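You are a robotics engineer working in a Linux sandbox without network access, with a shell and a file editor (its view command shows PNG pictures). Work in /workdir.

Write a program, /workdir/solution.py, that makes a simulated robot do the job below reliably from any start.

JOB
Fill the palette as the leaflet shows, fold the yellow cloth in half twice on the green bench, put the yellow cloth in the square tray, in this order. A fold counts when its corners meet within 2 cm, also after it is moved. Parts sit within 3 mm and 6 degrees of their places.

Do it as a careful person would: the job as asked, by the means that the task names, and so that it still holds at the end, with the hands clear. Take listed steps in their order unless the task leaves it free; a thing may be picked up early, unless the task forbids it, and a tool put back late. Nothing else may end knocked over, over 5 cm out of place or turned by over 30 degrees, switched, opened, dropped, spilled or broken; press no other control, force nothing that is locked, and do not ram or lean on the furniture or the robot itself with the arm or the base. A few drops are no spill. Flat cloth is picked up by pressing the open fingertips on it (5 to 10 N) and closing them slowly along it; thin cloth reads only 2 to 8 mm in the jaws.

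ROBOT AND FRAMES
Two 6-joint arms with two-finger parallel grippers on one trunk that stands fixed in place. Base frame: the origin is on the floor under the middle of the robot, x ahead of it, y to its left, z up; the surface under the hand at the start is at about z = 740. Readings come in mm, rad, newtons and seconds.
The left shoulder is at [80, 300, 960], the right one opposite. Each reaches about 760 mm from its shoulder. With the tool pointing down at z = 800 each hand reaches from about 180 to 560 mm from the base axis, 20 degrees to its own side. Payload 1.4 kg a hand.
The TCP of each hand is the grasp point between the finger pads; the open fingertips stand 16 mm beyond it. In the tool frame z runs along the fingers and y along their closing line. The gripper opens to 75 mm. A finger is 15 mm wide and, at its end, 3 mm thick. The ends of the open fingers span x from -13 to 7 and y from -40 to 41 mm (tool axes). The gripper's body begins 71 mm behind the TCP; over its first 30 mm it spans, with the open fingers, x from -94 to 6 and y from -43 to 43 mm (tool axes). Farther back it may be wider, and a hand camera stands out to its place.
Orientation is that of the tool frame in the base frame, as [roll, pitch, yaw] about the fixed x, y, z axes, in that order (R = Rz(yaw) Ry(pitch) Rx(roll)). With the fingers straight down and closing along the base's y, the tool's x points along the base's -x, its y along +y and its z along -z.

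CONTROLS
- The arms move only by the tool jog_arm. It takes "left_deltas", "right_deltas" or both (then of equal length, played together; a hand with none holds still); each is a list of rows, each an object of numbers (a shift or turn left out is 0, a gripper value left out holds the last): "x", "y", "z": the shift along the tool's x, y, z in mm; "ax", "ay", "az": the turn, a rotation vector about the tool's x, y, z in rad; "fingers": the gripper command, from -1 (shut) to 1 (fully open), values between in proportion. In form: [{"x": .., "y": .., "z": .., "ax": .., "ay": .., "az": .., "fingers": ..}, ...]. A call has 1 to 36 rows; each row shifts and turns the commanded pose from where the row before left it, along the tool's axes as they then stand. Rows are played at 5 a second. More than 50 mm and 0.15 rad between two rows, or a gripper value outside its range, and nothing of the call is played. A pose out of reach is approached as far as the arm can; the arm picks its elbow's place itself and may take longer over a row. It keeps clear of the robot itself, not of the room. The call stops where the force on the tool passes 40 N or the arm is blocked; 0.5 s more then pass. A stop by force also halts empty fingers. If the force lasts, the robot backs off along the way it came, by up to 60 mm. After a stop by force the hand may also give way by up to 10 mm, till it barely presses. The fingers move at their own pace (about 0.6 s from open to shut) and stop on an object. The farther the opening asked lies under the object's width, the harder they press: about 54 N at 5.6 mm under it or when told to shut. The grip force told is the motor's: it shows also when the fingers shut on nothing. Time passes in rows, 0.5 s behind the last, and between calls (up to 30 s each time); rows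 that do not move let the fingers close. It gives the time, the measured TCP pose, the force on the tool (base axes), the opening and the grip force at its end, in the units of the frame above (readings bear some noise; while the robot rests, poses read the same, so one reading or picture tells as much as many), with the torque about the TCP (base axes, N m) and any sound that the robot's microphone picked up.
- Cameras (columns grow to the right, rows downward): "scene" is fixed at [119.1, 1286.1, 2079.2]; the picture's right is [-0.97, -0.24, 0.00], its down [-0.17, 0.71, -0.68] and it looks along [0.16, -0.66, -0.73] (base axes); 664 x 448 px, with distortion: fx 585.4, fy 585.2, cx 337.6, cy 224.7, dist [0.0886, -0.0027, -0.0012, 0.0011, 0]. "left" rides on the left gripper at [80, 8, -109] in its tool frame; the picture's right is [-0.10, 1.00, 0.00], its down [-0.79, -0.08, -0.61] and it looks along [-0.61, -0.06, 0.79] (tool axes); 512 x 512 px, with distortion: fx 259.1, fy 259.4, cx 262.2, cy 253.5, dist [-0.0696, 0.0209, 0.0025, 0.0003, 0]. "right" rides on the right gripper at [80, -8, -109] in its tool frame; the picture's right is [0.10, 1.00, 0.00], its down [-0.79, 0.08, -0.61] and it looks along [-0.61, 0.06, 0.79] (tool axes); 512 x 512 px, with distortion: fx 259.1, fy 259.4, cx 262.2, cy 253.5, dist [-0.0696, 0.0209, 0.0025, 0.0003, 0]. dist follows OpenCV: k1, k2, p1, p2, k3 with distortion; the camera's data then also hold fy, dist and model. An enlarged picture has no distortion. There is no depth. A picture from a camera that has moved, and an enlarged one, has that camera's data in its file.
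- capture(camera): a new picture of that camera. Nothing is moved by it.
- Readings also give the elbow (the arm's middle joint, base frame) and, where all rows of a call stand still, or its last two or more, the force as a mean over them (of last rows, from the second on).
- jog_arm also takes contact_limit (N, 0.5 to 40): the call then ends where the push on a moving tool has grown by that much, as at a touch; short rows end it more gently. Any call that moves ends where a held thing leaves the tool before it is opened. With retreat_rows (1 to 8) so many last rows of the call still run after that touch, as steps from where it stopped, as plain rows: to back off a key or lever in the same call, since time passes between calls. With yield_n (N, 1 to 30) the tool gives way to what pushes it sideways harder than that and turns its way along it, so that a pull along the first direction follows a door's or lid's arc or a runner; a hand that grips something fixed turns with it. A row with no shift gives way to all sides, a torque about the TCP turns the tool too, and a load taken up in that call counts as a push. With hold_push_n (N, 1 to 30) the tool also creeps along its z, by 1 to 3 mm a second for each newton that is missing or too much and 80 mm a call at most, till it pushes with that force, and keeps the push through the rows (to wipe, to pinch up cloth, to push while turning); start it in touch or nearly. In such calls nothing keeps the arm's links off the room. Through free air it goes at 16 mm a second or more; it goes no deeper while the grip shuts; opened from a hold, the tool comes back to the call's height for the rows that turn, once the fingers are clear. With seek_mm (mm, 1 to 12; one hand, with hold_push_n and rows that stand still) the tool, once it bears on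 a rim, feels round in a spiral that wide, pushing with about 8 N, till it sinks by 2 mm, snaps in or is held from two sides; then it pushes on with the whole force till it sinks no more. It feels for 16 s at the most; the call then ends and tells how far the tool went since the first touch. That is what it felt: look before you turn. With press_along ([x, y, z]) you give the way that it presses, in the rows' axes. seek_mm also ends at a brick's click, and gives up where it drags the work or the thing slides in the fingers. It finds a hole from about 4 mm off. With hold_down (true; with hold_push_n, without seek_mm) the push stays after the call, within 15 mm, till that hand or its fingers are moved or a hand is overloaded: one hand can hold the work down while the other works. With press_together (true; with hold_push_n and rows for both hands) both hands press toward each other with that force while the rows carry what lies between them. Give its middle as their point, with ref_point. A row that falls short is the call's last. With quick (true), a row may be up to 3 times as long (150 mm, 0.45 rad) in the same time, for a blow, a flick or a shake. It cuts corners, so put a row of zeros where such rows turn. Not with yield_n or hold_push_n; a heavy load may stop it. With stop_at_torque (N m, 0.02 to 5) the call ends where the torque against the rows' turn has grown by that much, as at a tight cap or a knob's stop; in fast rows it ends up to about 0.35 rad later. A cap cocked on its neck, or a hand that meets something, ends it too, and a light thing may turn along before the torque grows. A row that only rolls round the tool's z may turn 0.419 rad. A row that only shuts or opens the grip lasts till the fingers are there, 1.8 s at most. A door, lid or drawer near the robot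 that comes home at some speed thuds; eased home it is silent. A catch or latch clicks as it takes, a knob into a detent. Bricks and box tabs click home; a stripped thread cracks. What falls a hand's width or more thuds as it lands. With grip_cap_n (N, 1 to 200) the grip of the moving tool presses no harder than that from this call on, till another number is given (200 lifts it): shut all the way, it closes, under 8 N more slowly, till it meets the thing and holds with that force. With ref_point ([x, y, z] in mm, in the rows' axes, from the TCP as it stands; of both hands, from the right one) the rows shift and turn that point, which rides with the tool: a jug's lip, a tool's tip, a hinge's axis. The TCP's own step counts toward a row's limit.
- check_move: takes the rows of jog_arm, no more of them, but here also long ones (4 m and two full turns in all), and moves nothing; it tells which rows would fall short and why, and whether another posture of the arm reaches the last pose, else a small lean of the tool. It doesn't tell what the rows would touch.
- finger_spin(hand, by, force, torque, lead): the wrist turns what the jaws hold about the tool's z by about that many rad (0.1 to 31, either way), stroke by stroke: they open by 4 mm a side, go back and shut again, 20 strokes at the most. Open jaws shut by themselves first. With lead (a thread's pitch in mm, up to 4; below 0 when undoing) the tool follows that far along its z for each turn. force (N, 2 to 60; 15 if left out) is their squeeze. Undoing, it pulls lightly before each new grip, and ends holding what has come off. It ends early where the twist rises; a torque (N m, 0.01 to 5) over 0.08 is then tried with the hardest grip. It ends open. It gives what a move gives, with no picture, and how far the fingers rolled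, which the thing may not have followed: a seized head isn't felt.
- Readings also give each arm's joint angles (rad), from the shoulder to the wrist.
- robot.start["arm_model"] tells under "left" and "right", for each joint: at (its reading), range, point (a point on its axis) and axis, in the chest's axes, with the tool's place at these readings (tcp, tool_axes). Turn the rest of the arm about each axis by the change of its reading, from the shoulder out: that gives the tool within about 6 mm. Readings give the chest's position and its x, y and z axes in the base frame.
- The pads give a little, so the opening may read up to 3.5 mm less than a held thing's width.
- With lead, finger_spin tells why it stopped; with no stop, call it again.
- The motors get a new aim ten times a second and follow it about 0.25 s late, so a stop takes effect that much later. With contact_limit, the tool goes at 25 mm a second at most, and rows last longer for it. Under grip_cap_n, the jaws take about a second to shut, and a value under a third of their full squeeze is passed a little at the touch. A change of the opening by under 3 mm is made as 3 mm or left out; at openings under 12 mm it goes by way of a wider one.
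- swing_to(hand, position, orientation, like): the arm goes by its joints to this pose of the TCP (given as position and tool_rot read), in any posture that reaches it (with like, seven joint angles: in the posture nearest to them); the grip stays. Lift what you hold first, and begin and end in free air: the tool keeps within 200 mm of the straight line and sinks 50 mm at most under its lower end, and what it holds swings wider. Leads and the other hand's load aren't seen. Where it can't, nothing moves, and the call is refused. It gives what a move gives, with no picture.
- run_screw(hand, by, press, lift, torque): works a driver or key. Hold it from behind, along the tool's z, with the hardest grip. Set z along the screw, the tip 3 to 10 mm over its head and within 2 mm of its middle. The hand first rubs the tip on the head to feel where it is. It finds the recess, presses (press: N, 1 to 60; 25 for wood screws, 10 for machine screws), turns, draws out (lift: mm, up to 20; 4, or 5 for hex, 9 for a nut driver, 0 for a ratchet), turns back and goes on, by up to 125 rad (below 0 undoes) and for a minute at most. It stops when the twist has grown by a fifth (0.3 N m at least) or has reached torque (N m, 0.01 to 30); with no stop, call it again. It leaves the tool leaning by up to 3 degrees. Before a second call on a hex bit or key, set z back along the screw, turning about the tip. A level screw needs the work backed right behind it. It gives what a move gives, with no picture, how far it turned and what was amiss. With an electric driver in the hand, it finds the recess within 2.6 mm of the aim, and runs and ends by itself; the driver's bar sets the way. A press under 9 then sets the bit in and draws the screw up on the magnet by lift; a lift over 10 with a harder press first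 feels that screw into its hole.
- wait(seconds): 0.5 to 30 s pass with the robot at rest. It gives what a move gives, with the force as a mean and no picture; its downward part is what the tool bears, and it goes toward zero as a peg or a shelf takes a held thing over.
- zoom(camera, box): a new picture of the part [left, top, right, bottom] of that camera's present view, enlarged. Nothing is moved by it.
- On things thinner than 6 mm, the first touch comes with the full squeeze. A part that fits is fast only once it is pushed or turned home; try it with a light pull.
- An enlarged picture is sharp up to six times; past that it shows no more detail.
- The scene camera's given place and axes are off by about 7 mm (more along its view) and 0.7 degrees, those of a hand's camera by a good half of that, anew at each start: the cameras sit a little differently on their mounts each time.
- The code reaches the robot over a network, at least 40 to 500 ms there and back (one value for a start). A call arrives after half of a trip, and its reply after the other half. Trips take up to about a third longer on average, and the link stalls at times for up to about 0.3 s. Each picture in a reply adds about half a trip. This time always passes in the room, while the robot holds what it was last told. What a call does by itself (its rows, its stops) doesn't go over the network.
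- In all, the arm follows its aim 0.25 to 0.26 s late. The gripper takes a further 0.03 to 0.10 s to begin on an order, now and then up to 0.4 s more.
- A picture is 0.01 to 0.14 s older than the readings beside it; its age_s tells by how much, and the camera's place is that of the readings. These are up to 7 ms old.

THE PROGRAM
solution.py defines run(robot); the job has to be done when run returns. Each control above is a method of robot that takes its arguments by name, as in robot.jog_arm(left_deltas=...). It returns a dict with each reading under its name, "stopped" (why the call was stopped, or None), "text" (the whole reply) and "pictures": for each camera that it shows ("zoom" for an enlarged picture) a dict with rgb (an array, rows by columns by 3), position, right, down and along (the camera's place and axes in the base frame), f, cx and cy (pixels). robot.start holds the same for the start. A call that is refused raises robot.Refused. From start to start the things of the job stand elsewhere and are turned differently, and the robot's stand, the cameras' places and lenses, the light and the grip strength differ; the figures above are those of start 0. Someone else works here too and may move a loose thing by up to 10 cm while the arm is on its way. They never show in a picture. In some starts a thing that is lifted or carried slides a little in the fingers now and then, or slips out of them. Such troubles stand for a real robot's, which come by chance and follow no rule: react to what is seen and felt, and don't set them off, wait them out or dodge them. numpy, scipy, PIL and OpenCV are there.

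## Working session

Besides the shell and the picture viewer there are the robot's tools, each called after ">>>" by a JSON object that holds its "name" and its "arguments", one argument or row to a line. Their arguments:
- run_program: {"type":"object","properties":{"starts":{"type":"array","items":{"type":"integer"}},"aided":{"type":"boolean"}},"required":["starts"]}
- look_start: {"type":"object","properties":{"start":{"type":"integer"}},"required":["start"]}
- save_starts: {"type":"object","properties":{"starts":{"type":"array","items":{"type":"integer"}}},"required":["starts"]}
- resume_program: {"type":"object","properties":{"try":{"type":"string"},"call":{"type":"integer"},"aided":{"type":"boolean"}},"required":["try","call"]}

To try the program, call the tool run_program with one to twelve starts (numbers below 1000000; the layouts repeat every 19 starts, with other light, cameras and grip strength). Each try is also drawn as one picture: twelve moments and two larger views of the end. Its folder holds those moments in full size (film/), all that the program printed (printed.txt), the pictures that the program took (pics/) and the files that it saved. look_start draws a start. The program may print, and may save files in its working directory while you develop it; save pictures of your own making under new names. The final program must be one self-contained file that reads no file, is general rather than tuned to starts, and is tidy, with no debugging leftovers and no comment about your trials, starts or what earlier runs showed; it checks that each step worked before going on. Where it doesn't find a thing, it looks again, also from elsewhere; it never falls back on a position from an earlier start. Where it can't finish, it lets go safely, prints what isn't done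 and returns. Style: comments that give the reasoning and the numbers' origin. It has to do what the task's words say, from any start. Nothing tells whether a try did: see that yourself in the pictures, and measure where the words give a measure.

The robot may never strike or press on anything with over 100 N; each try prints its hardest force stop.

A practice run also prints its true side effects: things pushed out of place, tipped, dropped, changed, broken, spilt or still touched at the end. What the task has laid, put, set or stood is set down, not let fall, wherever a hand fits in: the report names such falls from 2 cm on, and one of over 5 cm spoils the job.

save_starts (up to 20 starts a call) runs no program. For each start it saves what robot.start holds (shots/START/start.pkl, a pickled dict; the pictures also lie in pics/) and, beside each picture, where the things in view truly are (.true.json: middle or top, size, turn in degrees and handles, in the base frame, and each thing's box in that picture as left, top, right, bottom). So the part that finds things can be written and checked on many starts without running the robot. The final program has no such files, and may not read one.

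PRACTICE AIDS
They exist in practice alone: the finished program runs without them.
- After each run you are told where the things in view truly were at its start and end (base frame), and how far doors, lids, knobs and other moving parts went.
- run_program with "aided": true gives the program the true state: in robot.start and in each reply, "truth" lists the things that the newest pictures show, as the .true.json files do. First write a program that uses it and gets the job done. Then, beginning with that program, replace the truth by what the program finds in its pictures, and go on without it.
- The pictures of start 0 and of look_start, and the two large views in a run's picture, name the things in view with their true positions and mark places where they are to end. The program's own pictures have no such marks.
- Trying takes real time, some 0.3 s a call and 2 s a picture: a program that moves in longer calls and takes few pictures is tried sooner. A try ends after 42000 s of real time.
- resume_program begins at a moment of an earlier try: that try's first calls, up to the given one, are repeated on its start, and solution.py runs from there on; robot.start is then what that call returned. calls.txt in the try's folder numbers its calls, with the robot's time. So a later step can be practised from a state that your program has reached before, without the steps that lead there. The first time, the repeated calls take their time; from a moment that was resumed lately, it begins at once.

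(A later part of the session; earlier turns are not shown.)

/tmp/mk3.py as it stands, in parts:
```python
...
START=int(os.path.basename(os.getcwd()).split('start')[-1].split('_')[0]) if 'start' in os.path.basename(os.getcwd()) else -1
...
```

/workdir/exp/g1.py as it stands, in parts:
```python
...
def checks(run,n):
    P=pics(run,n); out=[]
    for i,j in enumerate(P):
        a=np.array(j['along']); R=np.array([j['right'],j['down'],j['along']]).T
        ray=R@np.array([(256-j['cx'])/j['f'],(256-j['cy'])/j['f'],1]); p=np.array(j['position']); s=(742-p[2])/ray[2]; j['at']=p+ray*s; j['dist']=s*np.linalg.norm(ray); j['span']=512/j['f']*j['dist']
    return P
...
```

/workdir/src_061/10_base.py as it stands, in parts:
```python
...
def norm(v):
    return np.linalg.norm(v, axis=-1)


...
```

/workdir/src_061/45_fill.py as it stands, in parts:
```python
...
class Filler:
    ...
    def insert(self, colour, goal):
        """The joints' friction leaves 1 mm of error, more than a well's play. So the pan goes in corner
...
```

```bash
cd /workdir; cat exp/g1.py; cat exp/g4.py; cat exp/off.py; cat exp/rounds2.py; sed -n 1,12p runs/061_start111/calls.txt | cut -c1-200; ls runs/061_start111/pics | wc -l; cat runs/061_start111/pics/$(ls runs/061_start111/pics | grep json | sed -n 200p)
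```

```text
"lists the corner-check pictures of an unaided run"
import sys,json,glob,os,re,numpy as np
def pics(run,n):
    d=f'/workdir/runs/{run}_start{n}'; out=[]
    T={int(l.split()[0]):float(l.split()[1]) for l in open(d+'/calls.txt') if l.split()[0].isdigit()}
    for f in glob.glob(d+'/pics/*_zoom.json'):
        j=json.load(open(f)); k=int(os.path.basename(f).split('_')[0]); j.update(k=k,png=f[:-4]+'png',t=T.get(k)); out.append(j)
    return sorted(out,key=lambda j:j['k'])
def checks(run,n):
    P=pics(run,n); out=[]
    for i,j in enumerate(P):
        a=np.array(j['along']); R=np.array([j['right'],j['down'],j['along']]).T
        ray=R@np.array([(256-j['cx'])/j['f'],(256-j['cy'])/j['f'],1]); p=np.array(j['position']); s=(742-p[2])/ray[2]; j['at']=p+ray*s; j['dist']=s*np.linalg.norm(ray); j['span']=512/j['f']*j['dist']
    return P
if __name__=='__main__':
    for j in checks(sys.argv[1],sys.argv[2])[int(sys.argv[3]):]: print(j['k'],j['t'],j['f'],j['at'].round()[:2],round(j['dist']),round(j['span']))
"top views (x up, y left) of stack and tray checks with a 10 mm grid: g4.py RUN START ..."
import sys,cv2; sys.path.insert(0,'/workdir/exp'); from g2 import *
def top(j,z,S=3.6,lo=14,hi=52):
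    im=cv2.imread(j['png']); R=np.array([j['right'],j['down'],j['along']]); p=np.array(j['position'])
    def warp(c,n,s):
        v,u=np.mgrid[:n,:n]; P=np.dstack([c[0]-v/s,c[1]-u/s,np.full(u.shape,z)]); q=(P-p)@R.T
        return cv2.remap(im,(q[...,0]/q[...,2]*j['f']+j['cx']).astype('f4'),(q[...,1]/q[...,2]*j['f']+j['cy']).astype('f4'),cv2.INTER_CUBIC),P
    w,P=warp(j['at']+[70,70,0],140,1); h=cv2.cvtColor(w,cv2.COLOR_BGR2HSV); m=(h[...,0]>18)&(h[...,0]<32)&(h[...,1]>165); m=cv2.morphologyEx(m.astype('u1'),cv2.MORPH_OPEN,np.ones((3,3)))>0
    Q=P[m]; c=Q[(Q[:,1]-Q[:,0]).argmax()] if len(Q) else j['at']
    n=int((lo+hi)*S); w,_=warp(c+[hi,lo,0],n,S); g=w.astype('f4'); g=np.clip(g+1.2*(g-cv2.GaussianBlur(g,(0,0),3)),0,255); w=np.clip(g*200/np.percentile(g[...,2],90),0,255).astype('u1')
    for a in range(-10,60,10):
        for b in range(-10,60,10): cv2.circle(w,(int((lo+b)*S),int((hi-a)*S)),1,(255,0,0),-1)
    return w
def seq(run,n):
    "[(kind, reading, pair)]"
    L=re.findall(r'(First fold, l|First fold, r|Second fold|In the tray)\w*: (?:the corners are (\d+))?',open(f'/workdir/runs/{run}_start{n}/printed.txt').read()); P=pairs(run,n); out=[]
    for kind,g in L:
        if not P: break
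        p=P.pop(0)
        if kind=='Second fold' and P and P[0][0]['k']-p[0]['k']<22: out.append(('pre','',p)); p=P.pop(0)
        out.append((kind,g,p))
    return out
if __name__=='__main__':
    T=[]
    for n in sys.argv[2:]:
        for kind,g,(a,b) in seq(sys.argv[1],n):
            if kind[0]=='F': continue
            w=top(b,751 if kind[0]=='I' else 746); cv2.putText(w,f"{n}/{a['k']} {dict(p='pre',S='S',I='T')[kind[0]]}{g}",(3,16),0,.55,(0,0,255),2); T.append(w)
    T+=[T[0]*0]*(-len(T)%8); cv2.imwrite('/workdir/v/a.png',np.vstack([np.hstack(T[i:i+8]) for i in range(0,len(T),8)])); print(len(T))
"offline helpers"
import sys,glob,os
sys.path.insert(0,'/workdir/exp'); from sheet import sheet
for f in sorted(glob.glob('/workdir/src/[1-8]*.py')): exec(compile(open(f).read(),f,'exec'))
import pickle,time
np.set_printoptions(precision=1,suppress=True,linewidth=200)
def load(run):
    run=run if os.path.exists(run) else '/workdir/runs/'+run
    L=pickle.load(open(f'{run}/log.pkl','rb')); S=pickle.load(open(f'{run}/state.pkl','rb')); return L,S
_st=pickle.load(open('/workdir/shots/0/start.pkl','rb'))
def mkarm(l):
    a=Arm(l['cam'],_st); a.given_mount=l['given']; e=np.r_[l['errors'],np.zeros(len(USUAL_ERRORS)-len(l['errors']))]; a.set_errors(e); a.white_balance=l['wb']; return a
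def mkview(l,a=None):
    a=a or mkarm(l); a.read=l['read']; a.width=l['width']; return View(l['pic'],a)
def bgr(v): return np.ascontiguousarray(v.colour.clip(0,255).astype('u1')[:,:,::-1])
def truth_pose(t): return pose(t['centre'],rot_z(t['yaw']*DEG))
exec(open('/workdir/exp/off.py').read())
# rounds2.py size cols RUN:start ... : flat list of the see_cloth mosaics with tag round*
import re
ims=[];tags=[]
for a in sys.argv[3:]:
    run_,ss=a.split(':')
    for s in ss.split(','):
        r=f'/workdir/runs/{int(run_):03d}_start{s}'; L,S=load(r)
        for n in map(int,re.findall(r' log (\d+) t',open(r+'/notes.txt').read())):
            if not re.match(os.environ.get('TAGS','round'),L[n-1]['tag']): continue
            A={l['cam']:mkarm(l) for l in L[n-4:n]}; vs=[mkview(l,A[l['cam']]) for l in L[n-4:n]]
            oc=np.array(L[n-1]['truth']['yellow cloth']['own_corners']); c=Cloth(vs); m=c.middle
            g=Grid(m[:2]-215,m[:2]+215,1.0); acc=np.zeros(g.shape+(3,)); w=np.zeros(g.shape)
            for v in vs:
                k=v.from_above(v.clear_of_hand(3),g,741)*np.exp(-norm(g.points(0)[...,:2]-v.pose[:2,3])/8)*1e12
                acc+=v.from_above(v.colour,g,741)*k[...,None]; w+=k
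            im=np.ascontiguousarray((acc/np.maximum(w,1e-30)[...,None]).clip(0,255).astype('u1').transpose(1,0,2)[::-1,::-1,::-1])
            P=lambda p:tuple((430-g.cells(p)[::-1]).round().astype(int))
            for i,p in enumerate(oc): cv2.circle(im,P(p),8,(255,0,0),1); cv2.putText(im,str(i),P(p+[-25,-5,0]),0,.7,(255,0,0),2)
            for k in c.corners:
                if k.doubt<4: cv2.circle(im,P(k.point),3,(0,0,255),-1); cv2.putText(im,'%.1f'%k.doubt,P(k.point+[6,14,0]),0,.65,(255,255,255),2)
            ims.append(im); tags.append(f'{run_}/s{s} {L[n-1]["tag"]}')
sheet(ims,int(sys.argv[2]),int(sys.argv[1]),tags=tags)
1 3.6 s jog_arm
2 4.9 s jog_arm
3 6.4 s wait
4 6.8 s capture
5 10.6 s jog_arm
6 12.0 s wait
7 12.4 s capture
8 16.2 s jog_arm
9 17.6 s wait
10 18.0 s capture
11 23.5 s jog_arm
12 24.9 s wait
1144
{"position": [256.7, -121.8, 1117.9], "right": [-0.0946, 0.9905, 0.0997], "down": [0.7411, 0.0032, 0.6714], "along": [0.6647, 0.1375, -0.7344], "f": 461.4, "cx": 110.4, "cy": 391.2, "age_s": 0.026}
```

```bash
cd /workdir; cat > exp/g5.py <<'EOF'
"top views of each see_cloth of an unaided run: g5.py RUN size cols START:from-to ..."
import sys,cv2; sys.path.insert(0,'/workdir/exp'); from g1 import *
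def looks(run,n):
    P=[j for j in checks(run,n) if j['position'][2]>1080 and j['span']>400 and j['k']>100]; out=[]; i=0
    while i<len(P)-3:
        if P[i+1]['k']-P[i]['k']<=2 and P[i+3]['k']-P[i]['k']<12: out.append(P[i:i+4]); i+=4
        else: i+=1
    return out
def mosaic(js,size,c=(440,40),half=240):
    v,u=np.mgrid[:size,:size]*(2*half/size); P=np.dstack([c[0]+half-v,c[1]+half-u,np.full(u.shape,741.)]); acc=np.zeros((size,size,3)); W=np.zeros((size,size))+1e-20
    for j in js:
        im=cv2.imread(j['png']); R=np.array([j['right'],j['down'],j['along']]); p=np.array(j['position']); q=(P-p)@R.T
        x,y=(q[...,0]/q[...,2]*j['f']+j['cx']).astype('f4'),(q[...,1]/q[...,2]*j['f']+j['cy']).astype('f4')
        w=cv2.remap(im,x,y,cv2.INTER_AREA); k=((x>1)&(x<510)&(y>1)&(y<510)&(q[...,1]/q[...,2]>-0.05+0*x)|(x>1)&(x<510)&(y>1)&(y<510)&(w.max(2)>75))*np.exp(-np.linalg.norm(P[...,:2]-p[:2],axis=2)/15)*1e10
        acc+=w*k[...,None]; W+=k
    g=(acc/W[...,None]).astype('f4'); return np.clip(g+1.0*(g-cv2.GaussianBlur(g,(0,0),3)),0,255).astype('u1')
if __name__=='__main__':
    run,size,cols=sys.argv[1],int(sys.argv[2]),int(sys.argv[3]); T=[]
    for a in sys.argv[4:]:
        n,r=a.split(':'); lo,hi=map(int,r.split('-')); L=looks(run,n); print(n,len(L))
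        for i,js in list(enumerate(L))[lo:hi]:
            w=mosaic(js,size); cv2.putText(w,f"{n} #{i} {js[0]['k']}",(3,14),0,.45,(0,0,255),1); T.append(w)
    T+=[T[0]*0]*(-len(T)%cols); cv2.imwrite('/workdir/v/a.png',np.vstack([np.hstack(T[i:i+cols]) for i in range(0,len(T),cols)]))
EOF
time python3 exp/g5.py 061 250 7 101:0-28
```

```text
101 30
real	0m2.202s
user	0m1.699s
sys	0m0.215s
```

View /workdir/v/a.png

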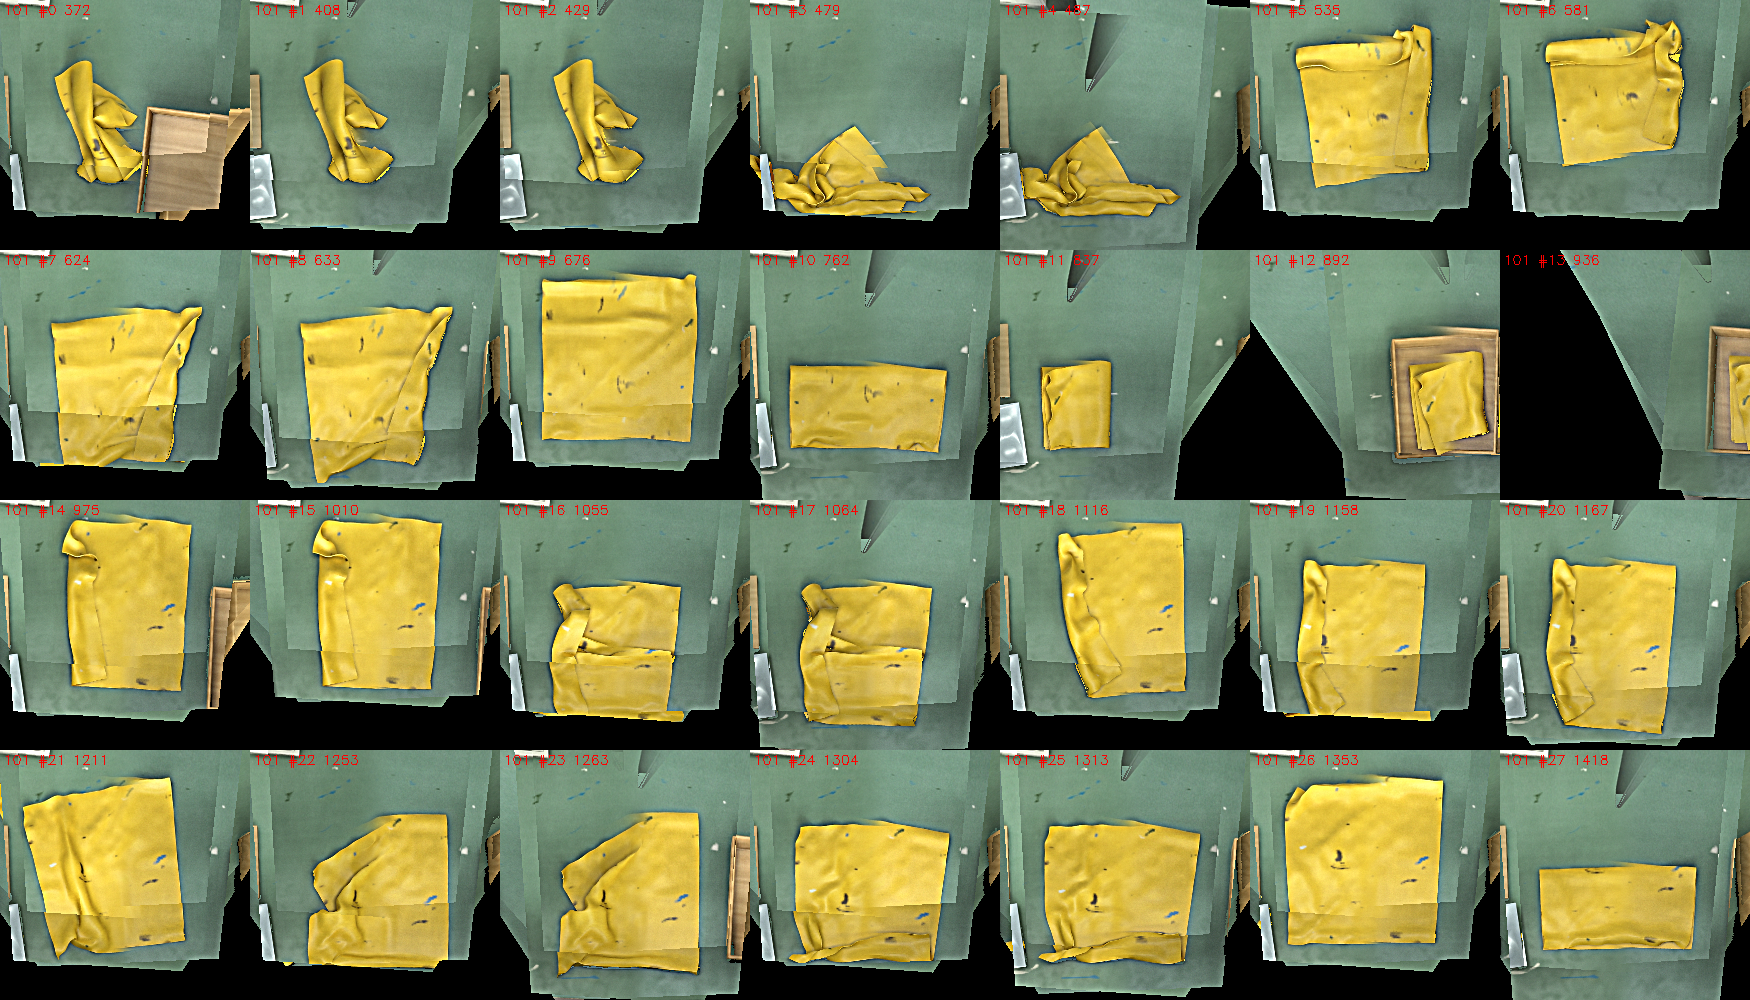

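```bash
cd /workdir; python3 exp/g5.py 061 195 10 102:0-50; cp v/a.png v/b.png; python3 exp/g5.py 061 195 10 111:0-80
```

```text
102 50
111 76
```

View /workdir/v/b.png

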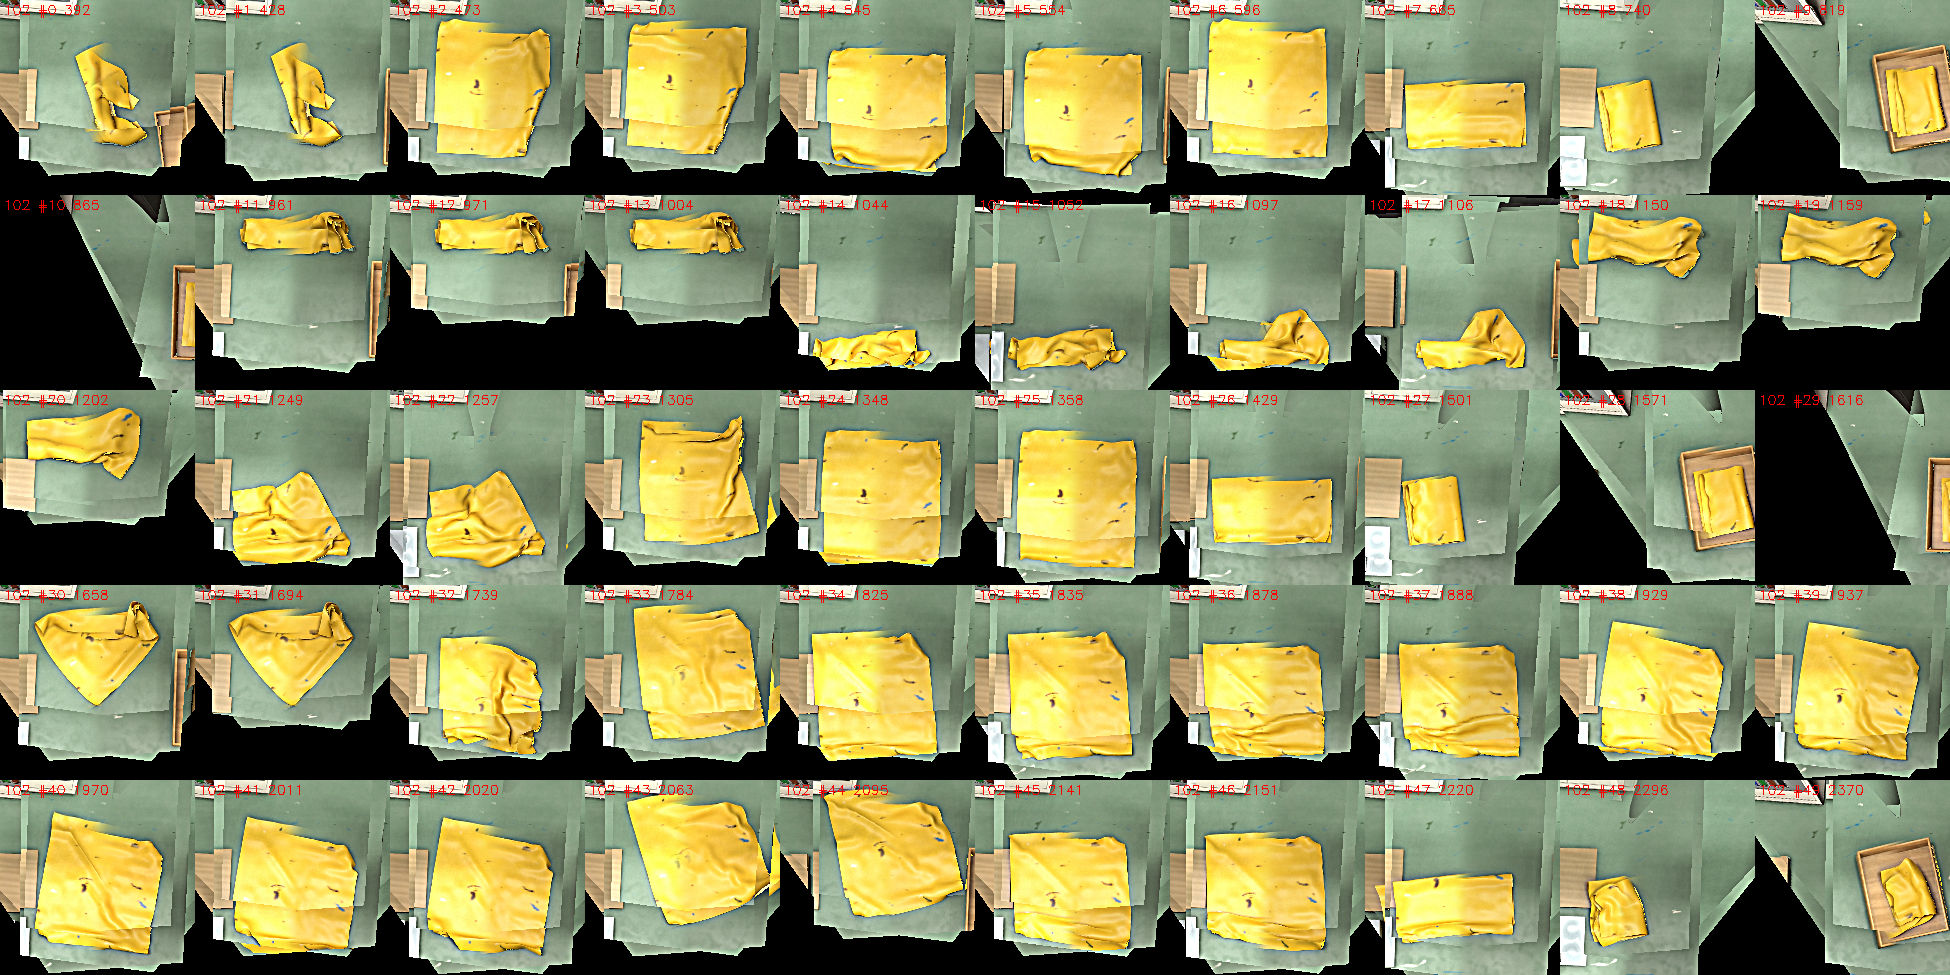

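View /workdir/v/a.png

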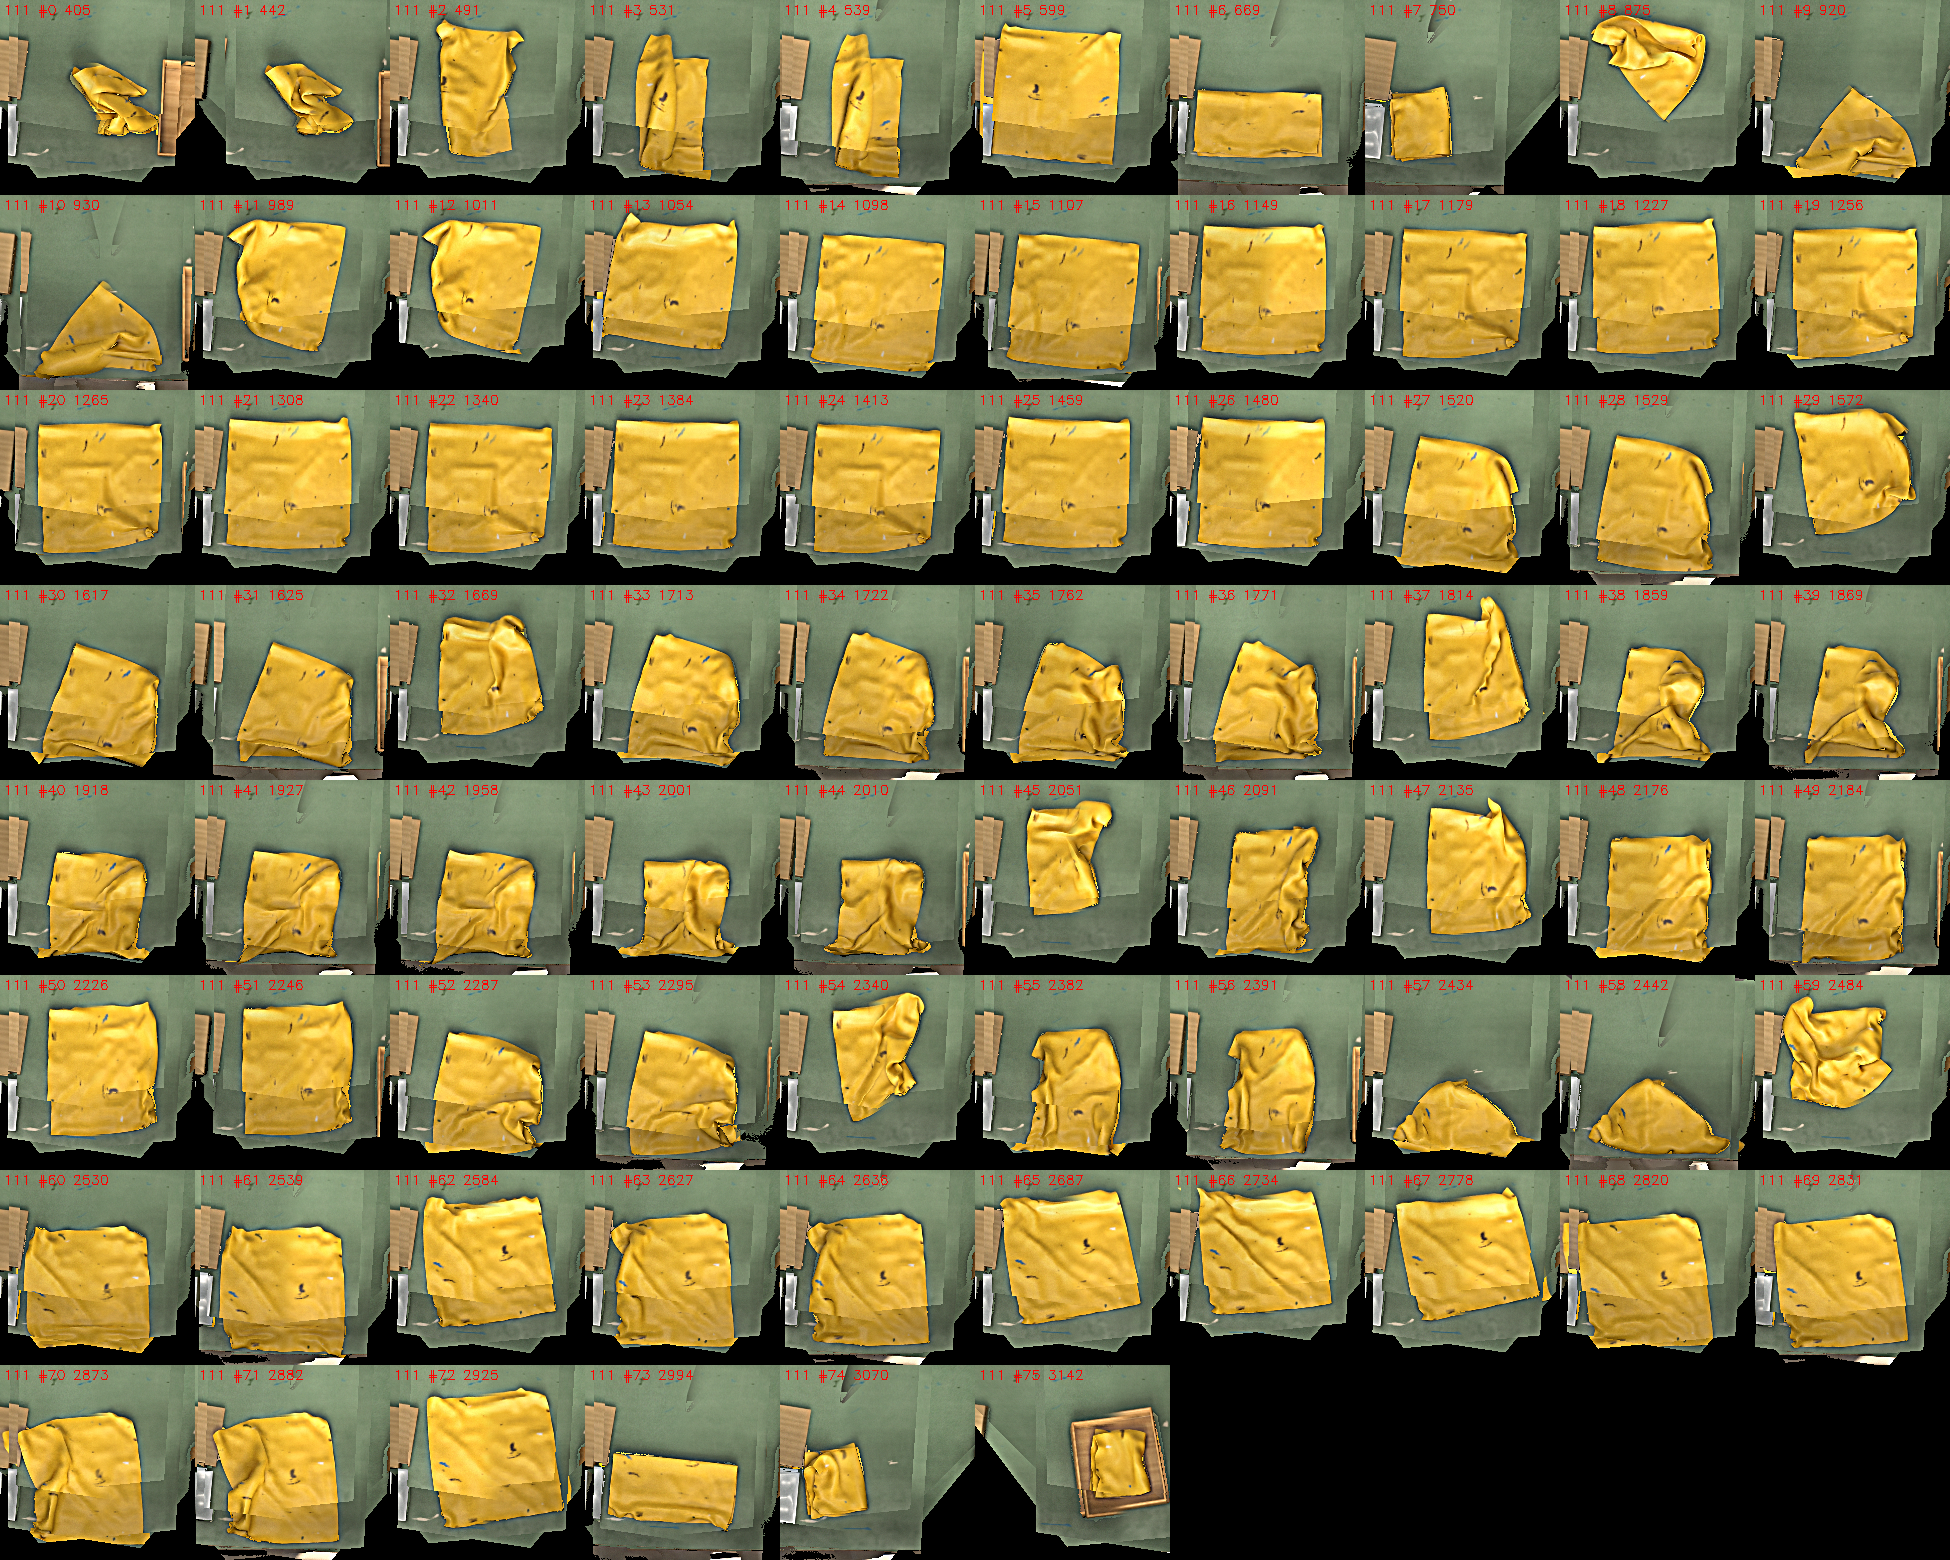

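```bash
cd /workdir; ls runs/060_start25; cat > exp/h1.py <<'EOF'
"corner offsets call by call in a tagged step: h1.py RUN TAG starts"
import sys,re,numpy as np,ast
np.set_printoptions(precision=0,suppress=True,linewidth=200)
for s in sys.argv[3:]:
    rows=[]
    for l in open(f'/workdir/runs/{sys.argv[1]}_start{s}/trace.txt'):
        m=re.match(r'(\d+) (\S*) ([\d.]+) (\[.*?\]) (\[.*?\]) (\S+) (\S+) (\S+) (\S+) (\[.*\])',l); rows.append((int(m[1]),m[2],np.array(eval(m[4])),float(m[6]),float(m[8]),np.array(eval(m[10]))))
    last=None
    for i,(k,t,p,w,f,C) in enumerate(rows):
        if t!=sys.argv[2]: last=None; continue
        if last is None: o=np.argsort(C[:,2]); print('--',s)
        if last is None or abs(C-last).max()>1.5: C_=C[o]; print(k,p,w,f,'|',C_[0],*(C_[1:]-C_[0]).astype(int).tolist())
        last=C
EOF
python3 exp/h1.py 060 tray 25 44 47 21 38 9 28; grep -h "PLOUGH left 5\|PLOUGH left 6" runs/060_start{25,44,47,21,38,9,28}/notes.txt | cut -c1-150
```

```text
calls.txt
film
film.png
log.pkl
notes.txt
pics
printed.txt
solution.py
state.pkl
story.txt
trace.txt
-- 25
292 [227. 516. 997.] 75.1 -1.3 | [296. 187. 741.] [1, -3, 2] [6, -14, 3] [3, -13, 5]
325 [392.  80. 756.] 10.7 17.7 | [298. 184. 741.] [1, -2, 2] [5, -14, 3] [2, -13, 5]
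326 [385.  87. 764.] 10.0 0.4 | [297. 201. 741.] [0, -2, 2] [4, -14, 3] [0, -13, 5]
327 [ 430. -140.  776.] 9.6 0.5 | [339. -22. 746.] [0, 0, 3] [12, -20, 4] [8, -26, 4]
-- 44
280 [228. 518. 997.] 75.0 -0.9 | [289. 176. 741.] [2, 2, 1] [4, 6, 5] [4, -1, 7]
314 [369.  61. 756.] 8.5 17.6 | [289. 173. 741.] [1, 2, 1] [3, 5, 6] [2, -2, 7]
315 [363.  70. 762.] 4.2 0.8 | [287. 186. 741.] [2, 2, 1] [4, 6, 6] [-3, -7, 7]
316 [ 375. -160.  776.] 4.0 1.4 | [301. -56. 746.] [0, 1, 2] [0, 1, 7] [-8, -14, 5]
317 [ 375. -162.  777.] 26.0 0.8 | [300. -54. 746.] [1, 0, 2] [1, 1, 7] [-8, -14, 5]
-- 47
266 [227. 515. 998.] 74.6 1.1 | [285. 173. 741.] [-2, 3, 1] [1, 8, 6] [0, -5, 9]
301 [386.  81. 758.] 3.9 18.4 | [280. 166. 741.] [-2, 3, 1] [0, 9, 6] [0, -8, 9]
302 [380.  89. 762.] 3.4 0.5 | [276. 176. 741.] [-2, 4, 1] [0, 9, 6] [0, -7, 9]
303 [ 446. -124.  774.] 3.4 0.5 | [350. -38. 747.] [-2, -1, 2] [-2, 0, 6] [-1, -13, 9]
-- 21
267 [238. 512. 995.] 74.6 0.0 | [288. 209. 741.] [4, 3, 1] [4, 3, 5] [5, -4, 7]
305 [367.  95. 759.] 6.8 17.9 | [289. 205. 741.] [3, 3, 1] [4, 3, 5] [4, -5, 8]
306 [361. 103. 765.] 4.4 -1.1 | [287. 216. 741.] [4, 4, 1] [4, 3, 5] [4, -5, 8]
307 [ 373. -120.  772.] 4.2 3.0 | [290. -24. 746.] [2, 3, 1] [3, 2, 6] [0, -7, 7]
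-- 21
842 [239. 513. 998.] 74.6 -1.8 | [306. 199. 741.] [2, 4, 1] [4, 0, 7] [2, 0, 12]
876 [415. 117. 759.] 3.1 17.9 | [310. 194. 741.] [1, 6, 1] [4, 1, 7] [3, -3, 12]
877 [408. 124. 767.] 3.1 0.1 | [306. 207. 741.] [2, 6, 1] [4, 1, 7] [4, -3, 12]
878 [484. -91. 768.] 3.1 2.1 | [383. -20. 746.] [1, 5, 1] [3, 4, 10] [7, 1, 13]
879 [486. -92. 770.] 25.7 1.2 | [382. -20. 746.] [2, 6, 1] [4, 5, 8] [7, 2, 12]
-- 38
296 [227. 519. 997.] 74.8 1.0 | [287. 177. 741.] [-4, 1, 2] [-5, 2, 5] [-9, -8, 6]
332 [359.  63. 757.] 8.6 17.2 | [287. 173. 741.] [-4, 1, 2] [-5, 1, 6] [-8, -8, 8]
333 [356.  69. 763.] 6.6 0.6 | [293. 187. 741.] [-4, 1, 2] [-5, 2, 7] [-8, -7, 10]
334 [ 379. -162.  773.] 4.8 2.4 | [322. -53. 746.] [-3, 1, 2] [-5, 1, 7] [-9, -5, 9]
335 [ 380. -163.  774.] 25.6 0.3 | [322. -53. 746.] [-3, 2, 2] [-5, 2, 5] [-9, -5, 7]
336 [ 379. -159.  810.] 25.6 -1.0 | [322. -53. 746.] [-3, 1, 2] [-5, 2, 5] [-11, -8, 5]
-- 38
791 [225. 521. 999.] 74.8 -1.8 | [254. 170. 741.] [2, -5, 2] [1, -10, 2] [-1, -1, 8]
825 [349.  77. 757.] 4.4 17.9 | [258. 170. 741.] [1, -4, 2] [0, -8, 2] [-2, 0, 5]
826 [340.  85. 764.] 4.2 -0.2 | [257. 184. 741.] [1, -4, 2] [0, -7, 2] [-2, 1, 2]
827 [ 400. -149.  773.] 4.2 -0.5 | [316. -57. 746.] [1, -7, 2] [2, -4, 3] [-2, -6, 8]
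829 [ 400. -148.  814.] 26.2 -0.8 | [315. -57. 746.] [1, -7, 2] [3, -4, 2] [0, -7, 8]
-- 9
263 [228. 516. 998.] 75.0 -1.2 | [287. 190. 743.] [3, 3, 5] [4, -6, 5] [6, -7, 15]
298 [367.  75. 758.] 4.0 17.9 | [288. 187. 743.] [4, 3, 5] [6, -6, 5] [7, -6, 14]
299 [362.  82. 763.] 3.7 0.7 | [289. 196. 743.] [3, 4, 4] [5, -5, 4] [5, -6, 13]
300 [ 377. -142.  772.] 3.7 1.1 | [294. -45. 750.] [2, 2, 5] [5, -8, 3] [5, -7, 11]
301 [ 379. -146.  775.] 25.7 0.9 | [293. -44. 749.] [3, 2, 4] [6, -8, 4] [6, -7, 12]
-- 9
810 [229. 515. 997.] 75.0 -1.5 | [300. 197. 741.] [4, 8, 1] [0, -3, 8] [29, -3, 10]
841 [367.  73. 758.] 10.8 17.4 | [299. 190. 741.] [4, 8, 1] [0, -3, 8] [30, -2, 10]
842 [360.  82. 763.] 3.7 0.2 | [292. 202. 741.] [4, 8, 1] [1, -5, 8] [30, -3, 10]
843 [ 350. -140.  774.] 3.7 2.5 | [278. -30. 748.] [2, 4, 1] [-1, -11, 7] [29, -4, 10]
844 [ 350. -142.  774.] 25.7 1.1 | [278. -29. 746.] [2, 4, 2] [-1, -10, 9] [29, -4, 11]
-- 28
622 [231. 517. 999.] 74.6 0.6 | [272. 185. 741.] [3, -12, 3] [4, -14, 5] [3, 5, 10]
656 [363.  79. 758.] 3.3 17.8 | [275. 183. 741.] [3, -11, 3] [3, -14, 4] [3, 6, 8]
657 [358.  87. 766.] 3.1 1.6 | [278. 197. 741.] [0, -10, 2] [0, -13, 4] [3, 7, 8]
658 [ 402. -135.  775.] 3.1 1.4 | [310. -47. 746.] [0, -7, 3] [2, -7, 5] [2, 8, 5]
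  PLOUGH left 58.0 w 10.7 down [2.  1.9 3. ] slid [-5.8 21.6  0.4] lean 0.0 0.2 [[2, -3, 0], [2, -2, 0], [1, -3, 0], [1, -3, 0]] corner [-61.5 -60.7] 
  PLOUGH left 58.0 w 8.5 down [1.5 1.8 2.2] slid [-0.9 23.1  0.7] lean 0.0 0.07 [[0, -3, 0], [-1, -3, 0], [-1, -4, 1], [-2, -4, 0]] corner [-68.1 -52.
  PLOUGH left 58.0 w 3.9 down [2.  2.6 2.2] slid [-9.8 19.3  0.6] lean 0.0 0.32 [[-5, -7, 0], [-5, -7, 0], [-6, -6, 0], [-5, -10, 0]] corner [-53.8 -6
  PLOUGH left 58.0 w 6.8 down [1.1 1.8 3. ] slid [-0.  21.3  0.4] lean 0.0 0.05 [[1, -4, 0], [0, -4, 0], [1, -4, 0], [0, -5, 1]] corner [-68.6 -51.4] 
  PLOUGH left 58.0 w 3.1 down [0.9 2.5 2.3] slid [-8.3 20.7  1. ] lean 0.0 0.38 [[4, -5, 0], [3, -3, 0], [4, -4, 0], [5, -8, 0]] corner [-48.7 -71.1] 
  PLOUGH left 58.0 w 8.6 down [0.5 1.8 3.1] slid [-3.6 23.3  0.4] lean 0.0 0.11 [[0, -4, 0], [0, -4, 0], [0, -5, 1], [1, -4, 2]] corner [-65.1 -55.1] 
  PLOUGH left 58.0 w 4.4 down [0.8 2.  3.1] slid [-8.4 26.4  0.8] lean 0.0 0.27 [[4, 0, 0], [3, 1, 0], [3, 2, 0], [3, 1, -3]] corner [-56.2 -64.8] hel
  PLOUGH left 58.0 w 4.0 down [0.8 0.8 3.3] slid [-2.4 21.6  0.3] lean 0.0 0.06 [[1, -3, 0], [2, -3, 0], [3, -3, 0], [2, -2, -1]] corner [-67.8 -51. ]
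  PLOUGH left 58.0 w 10.8 down [1.7 1.5 3.1] slid [ 2.8 20.3  0.2] lean 0.0 -0.07 [[-1, -7, 0], [-1, -7, 0], [0, -6, 0], [-1, -7, 0]] corner [-74.9 -4
  PLOUGH left 58.0 w 3.3 down [1.2 1.3 3.7] slid [-7.5 22.2  0.6] lean 0.0 0.19 [[3, -2, 0], [3, -1, -2], [3, -1, 0], [2, -2, -1]] corner [-61.2 -59.7
```

```bash
cd /workdir; cat > exp/g6.py <<'EOF'
"fold-1 check pictures: g6.py RUN size cols lo hi side START ..."
import sys,cv2; sys.path.insert(0,'/workdir/exp'); from g4 import *
run,size,cols,lo,hi=sys.argv[1],*map(int,sys.argv[2:6]); T=[]
for n in sys.argv[6:]:
    for kind,g,(a,b) in seq(run,n):
        if kind[0]!='F' or not lo<=int(g or 99)<=hi: continue
        im=cv2.imread(b['png'])[110:512,55:457].astype('f4'); im=np.clip(im+1.2*(im-cv2.GaussianBlur(im,(0,0),3)),0,255).astype('u1')
        im=cv2.resize(im,(size,size),interpolation=cv2.INTER_AREA); cv2.putText(im,f"{n}/{b['k']} {kind[-1]}{g}",(3,14),0,.5,(0,0,255),2); T.append(im)
T+=[T[0]*0]*(-len(T)%cols); cv2.imwrite('/workdir/v/a.png',np.vstack([np.hstack(T[i:i+cols]) for i in range(0,len(T),cols)]))
EOF
python3 exp/g6.py 061 270 7 15 99 100 101 102 103 104 105 106 107 108 109 110 111
```

```text
(no output)
```

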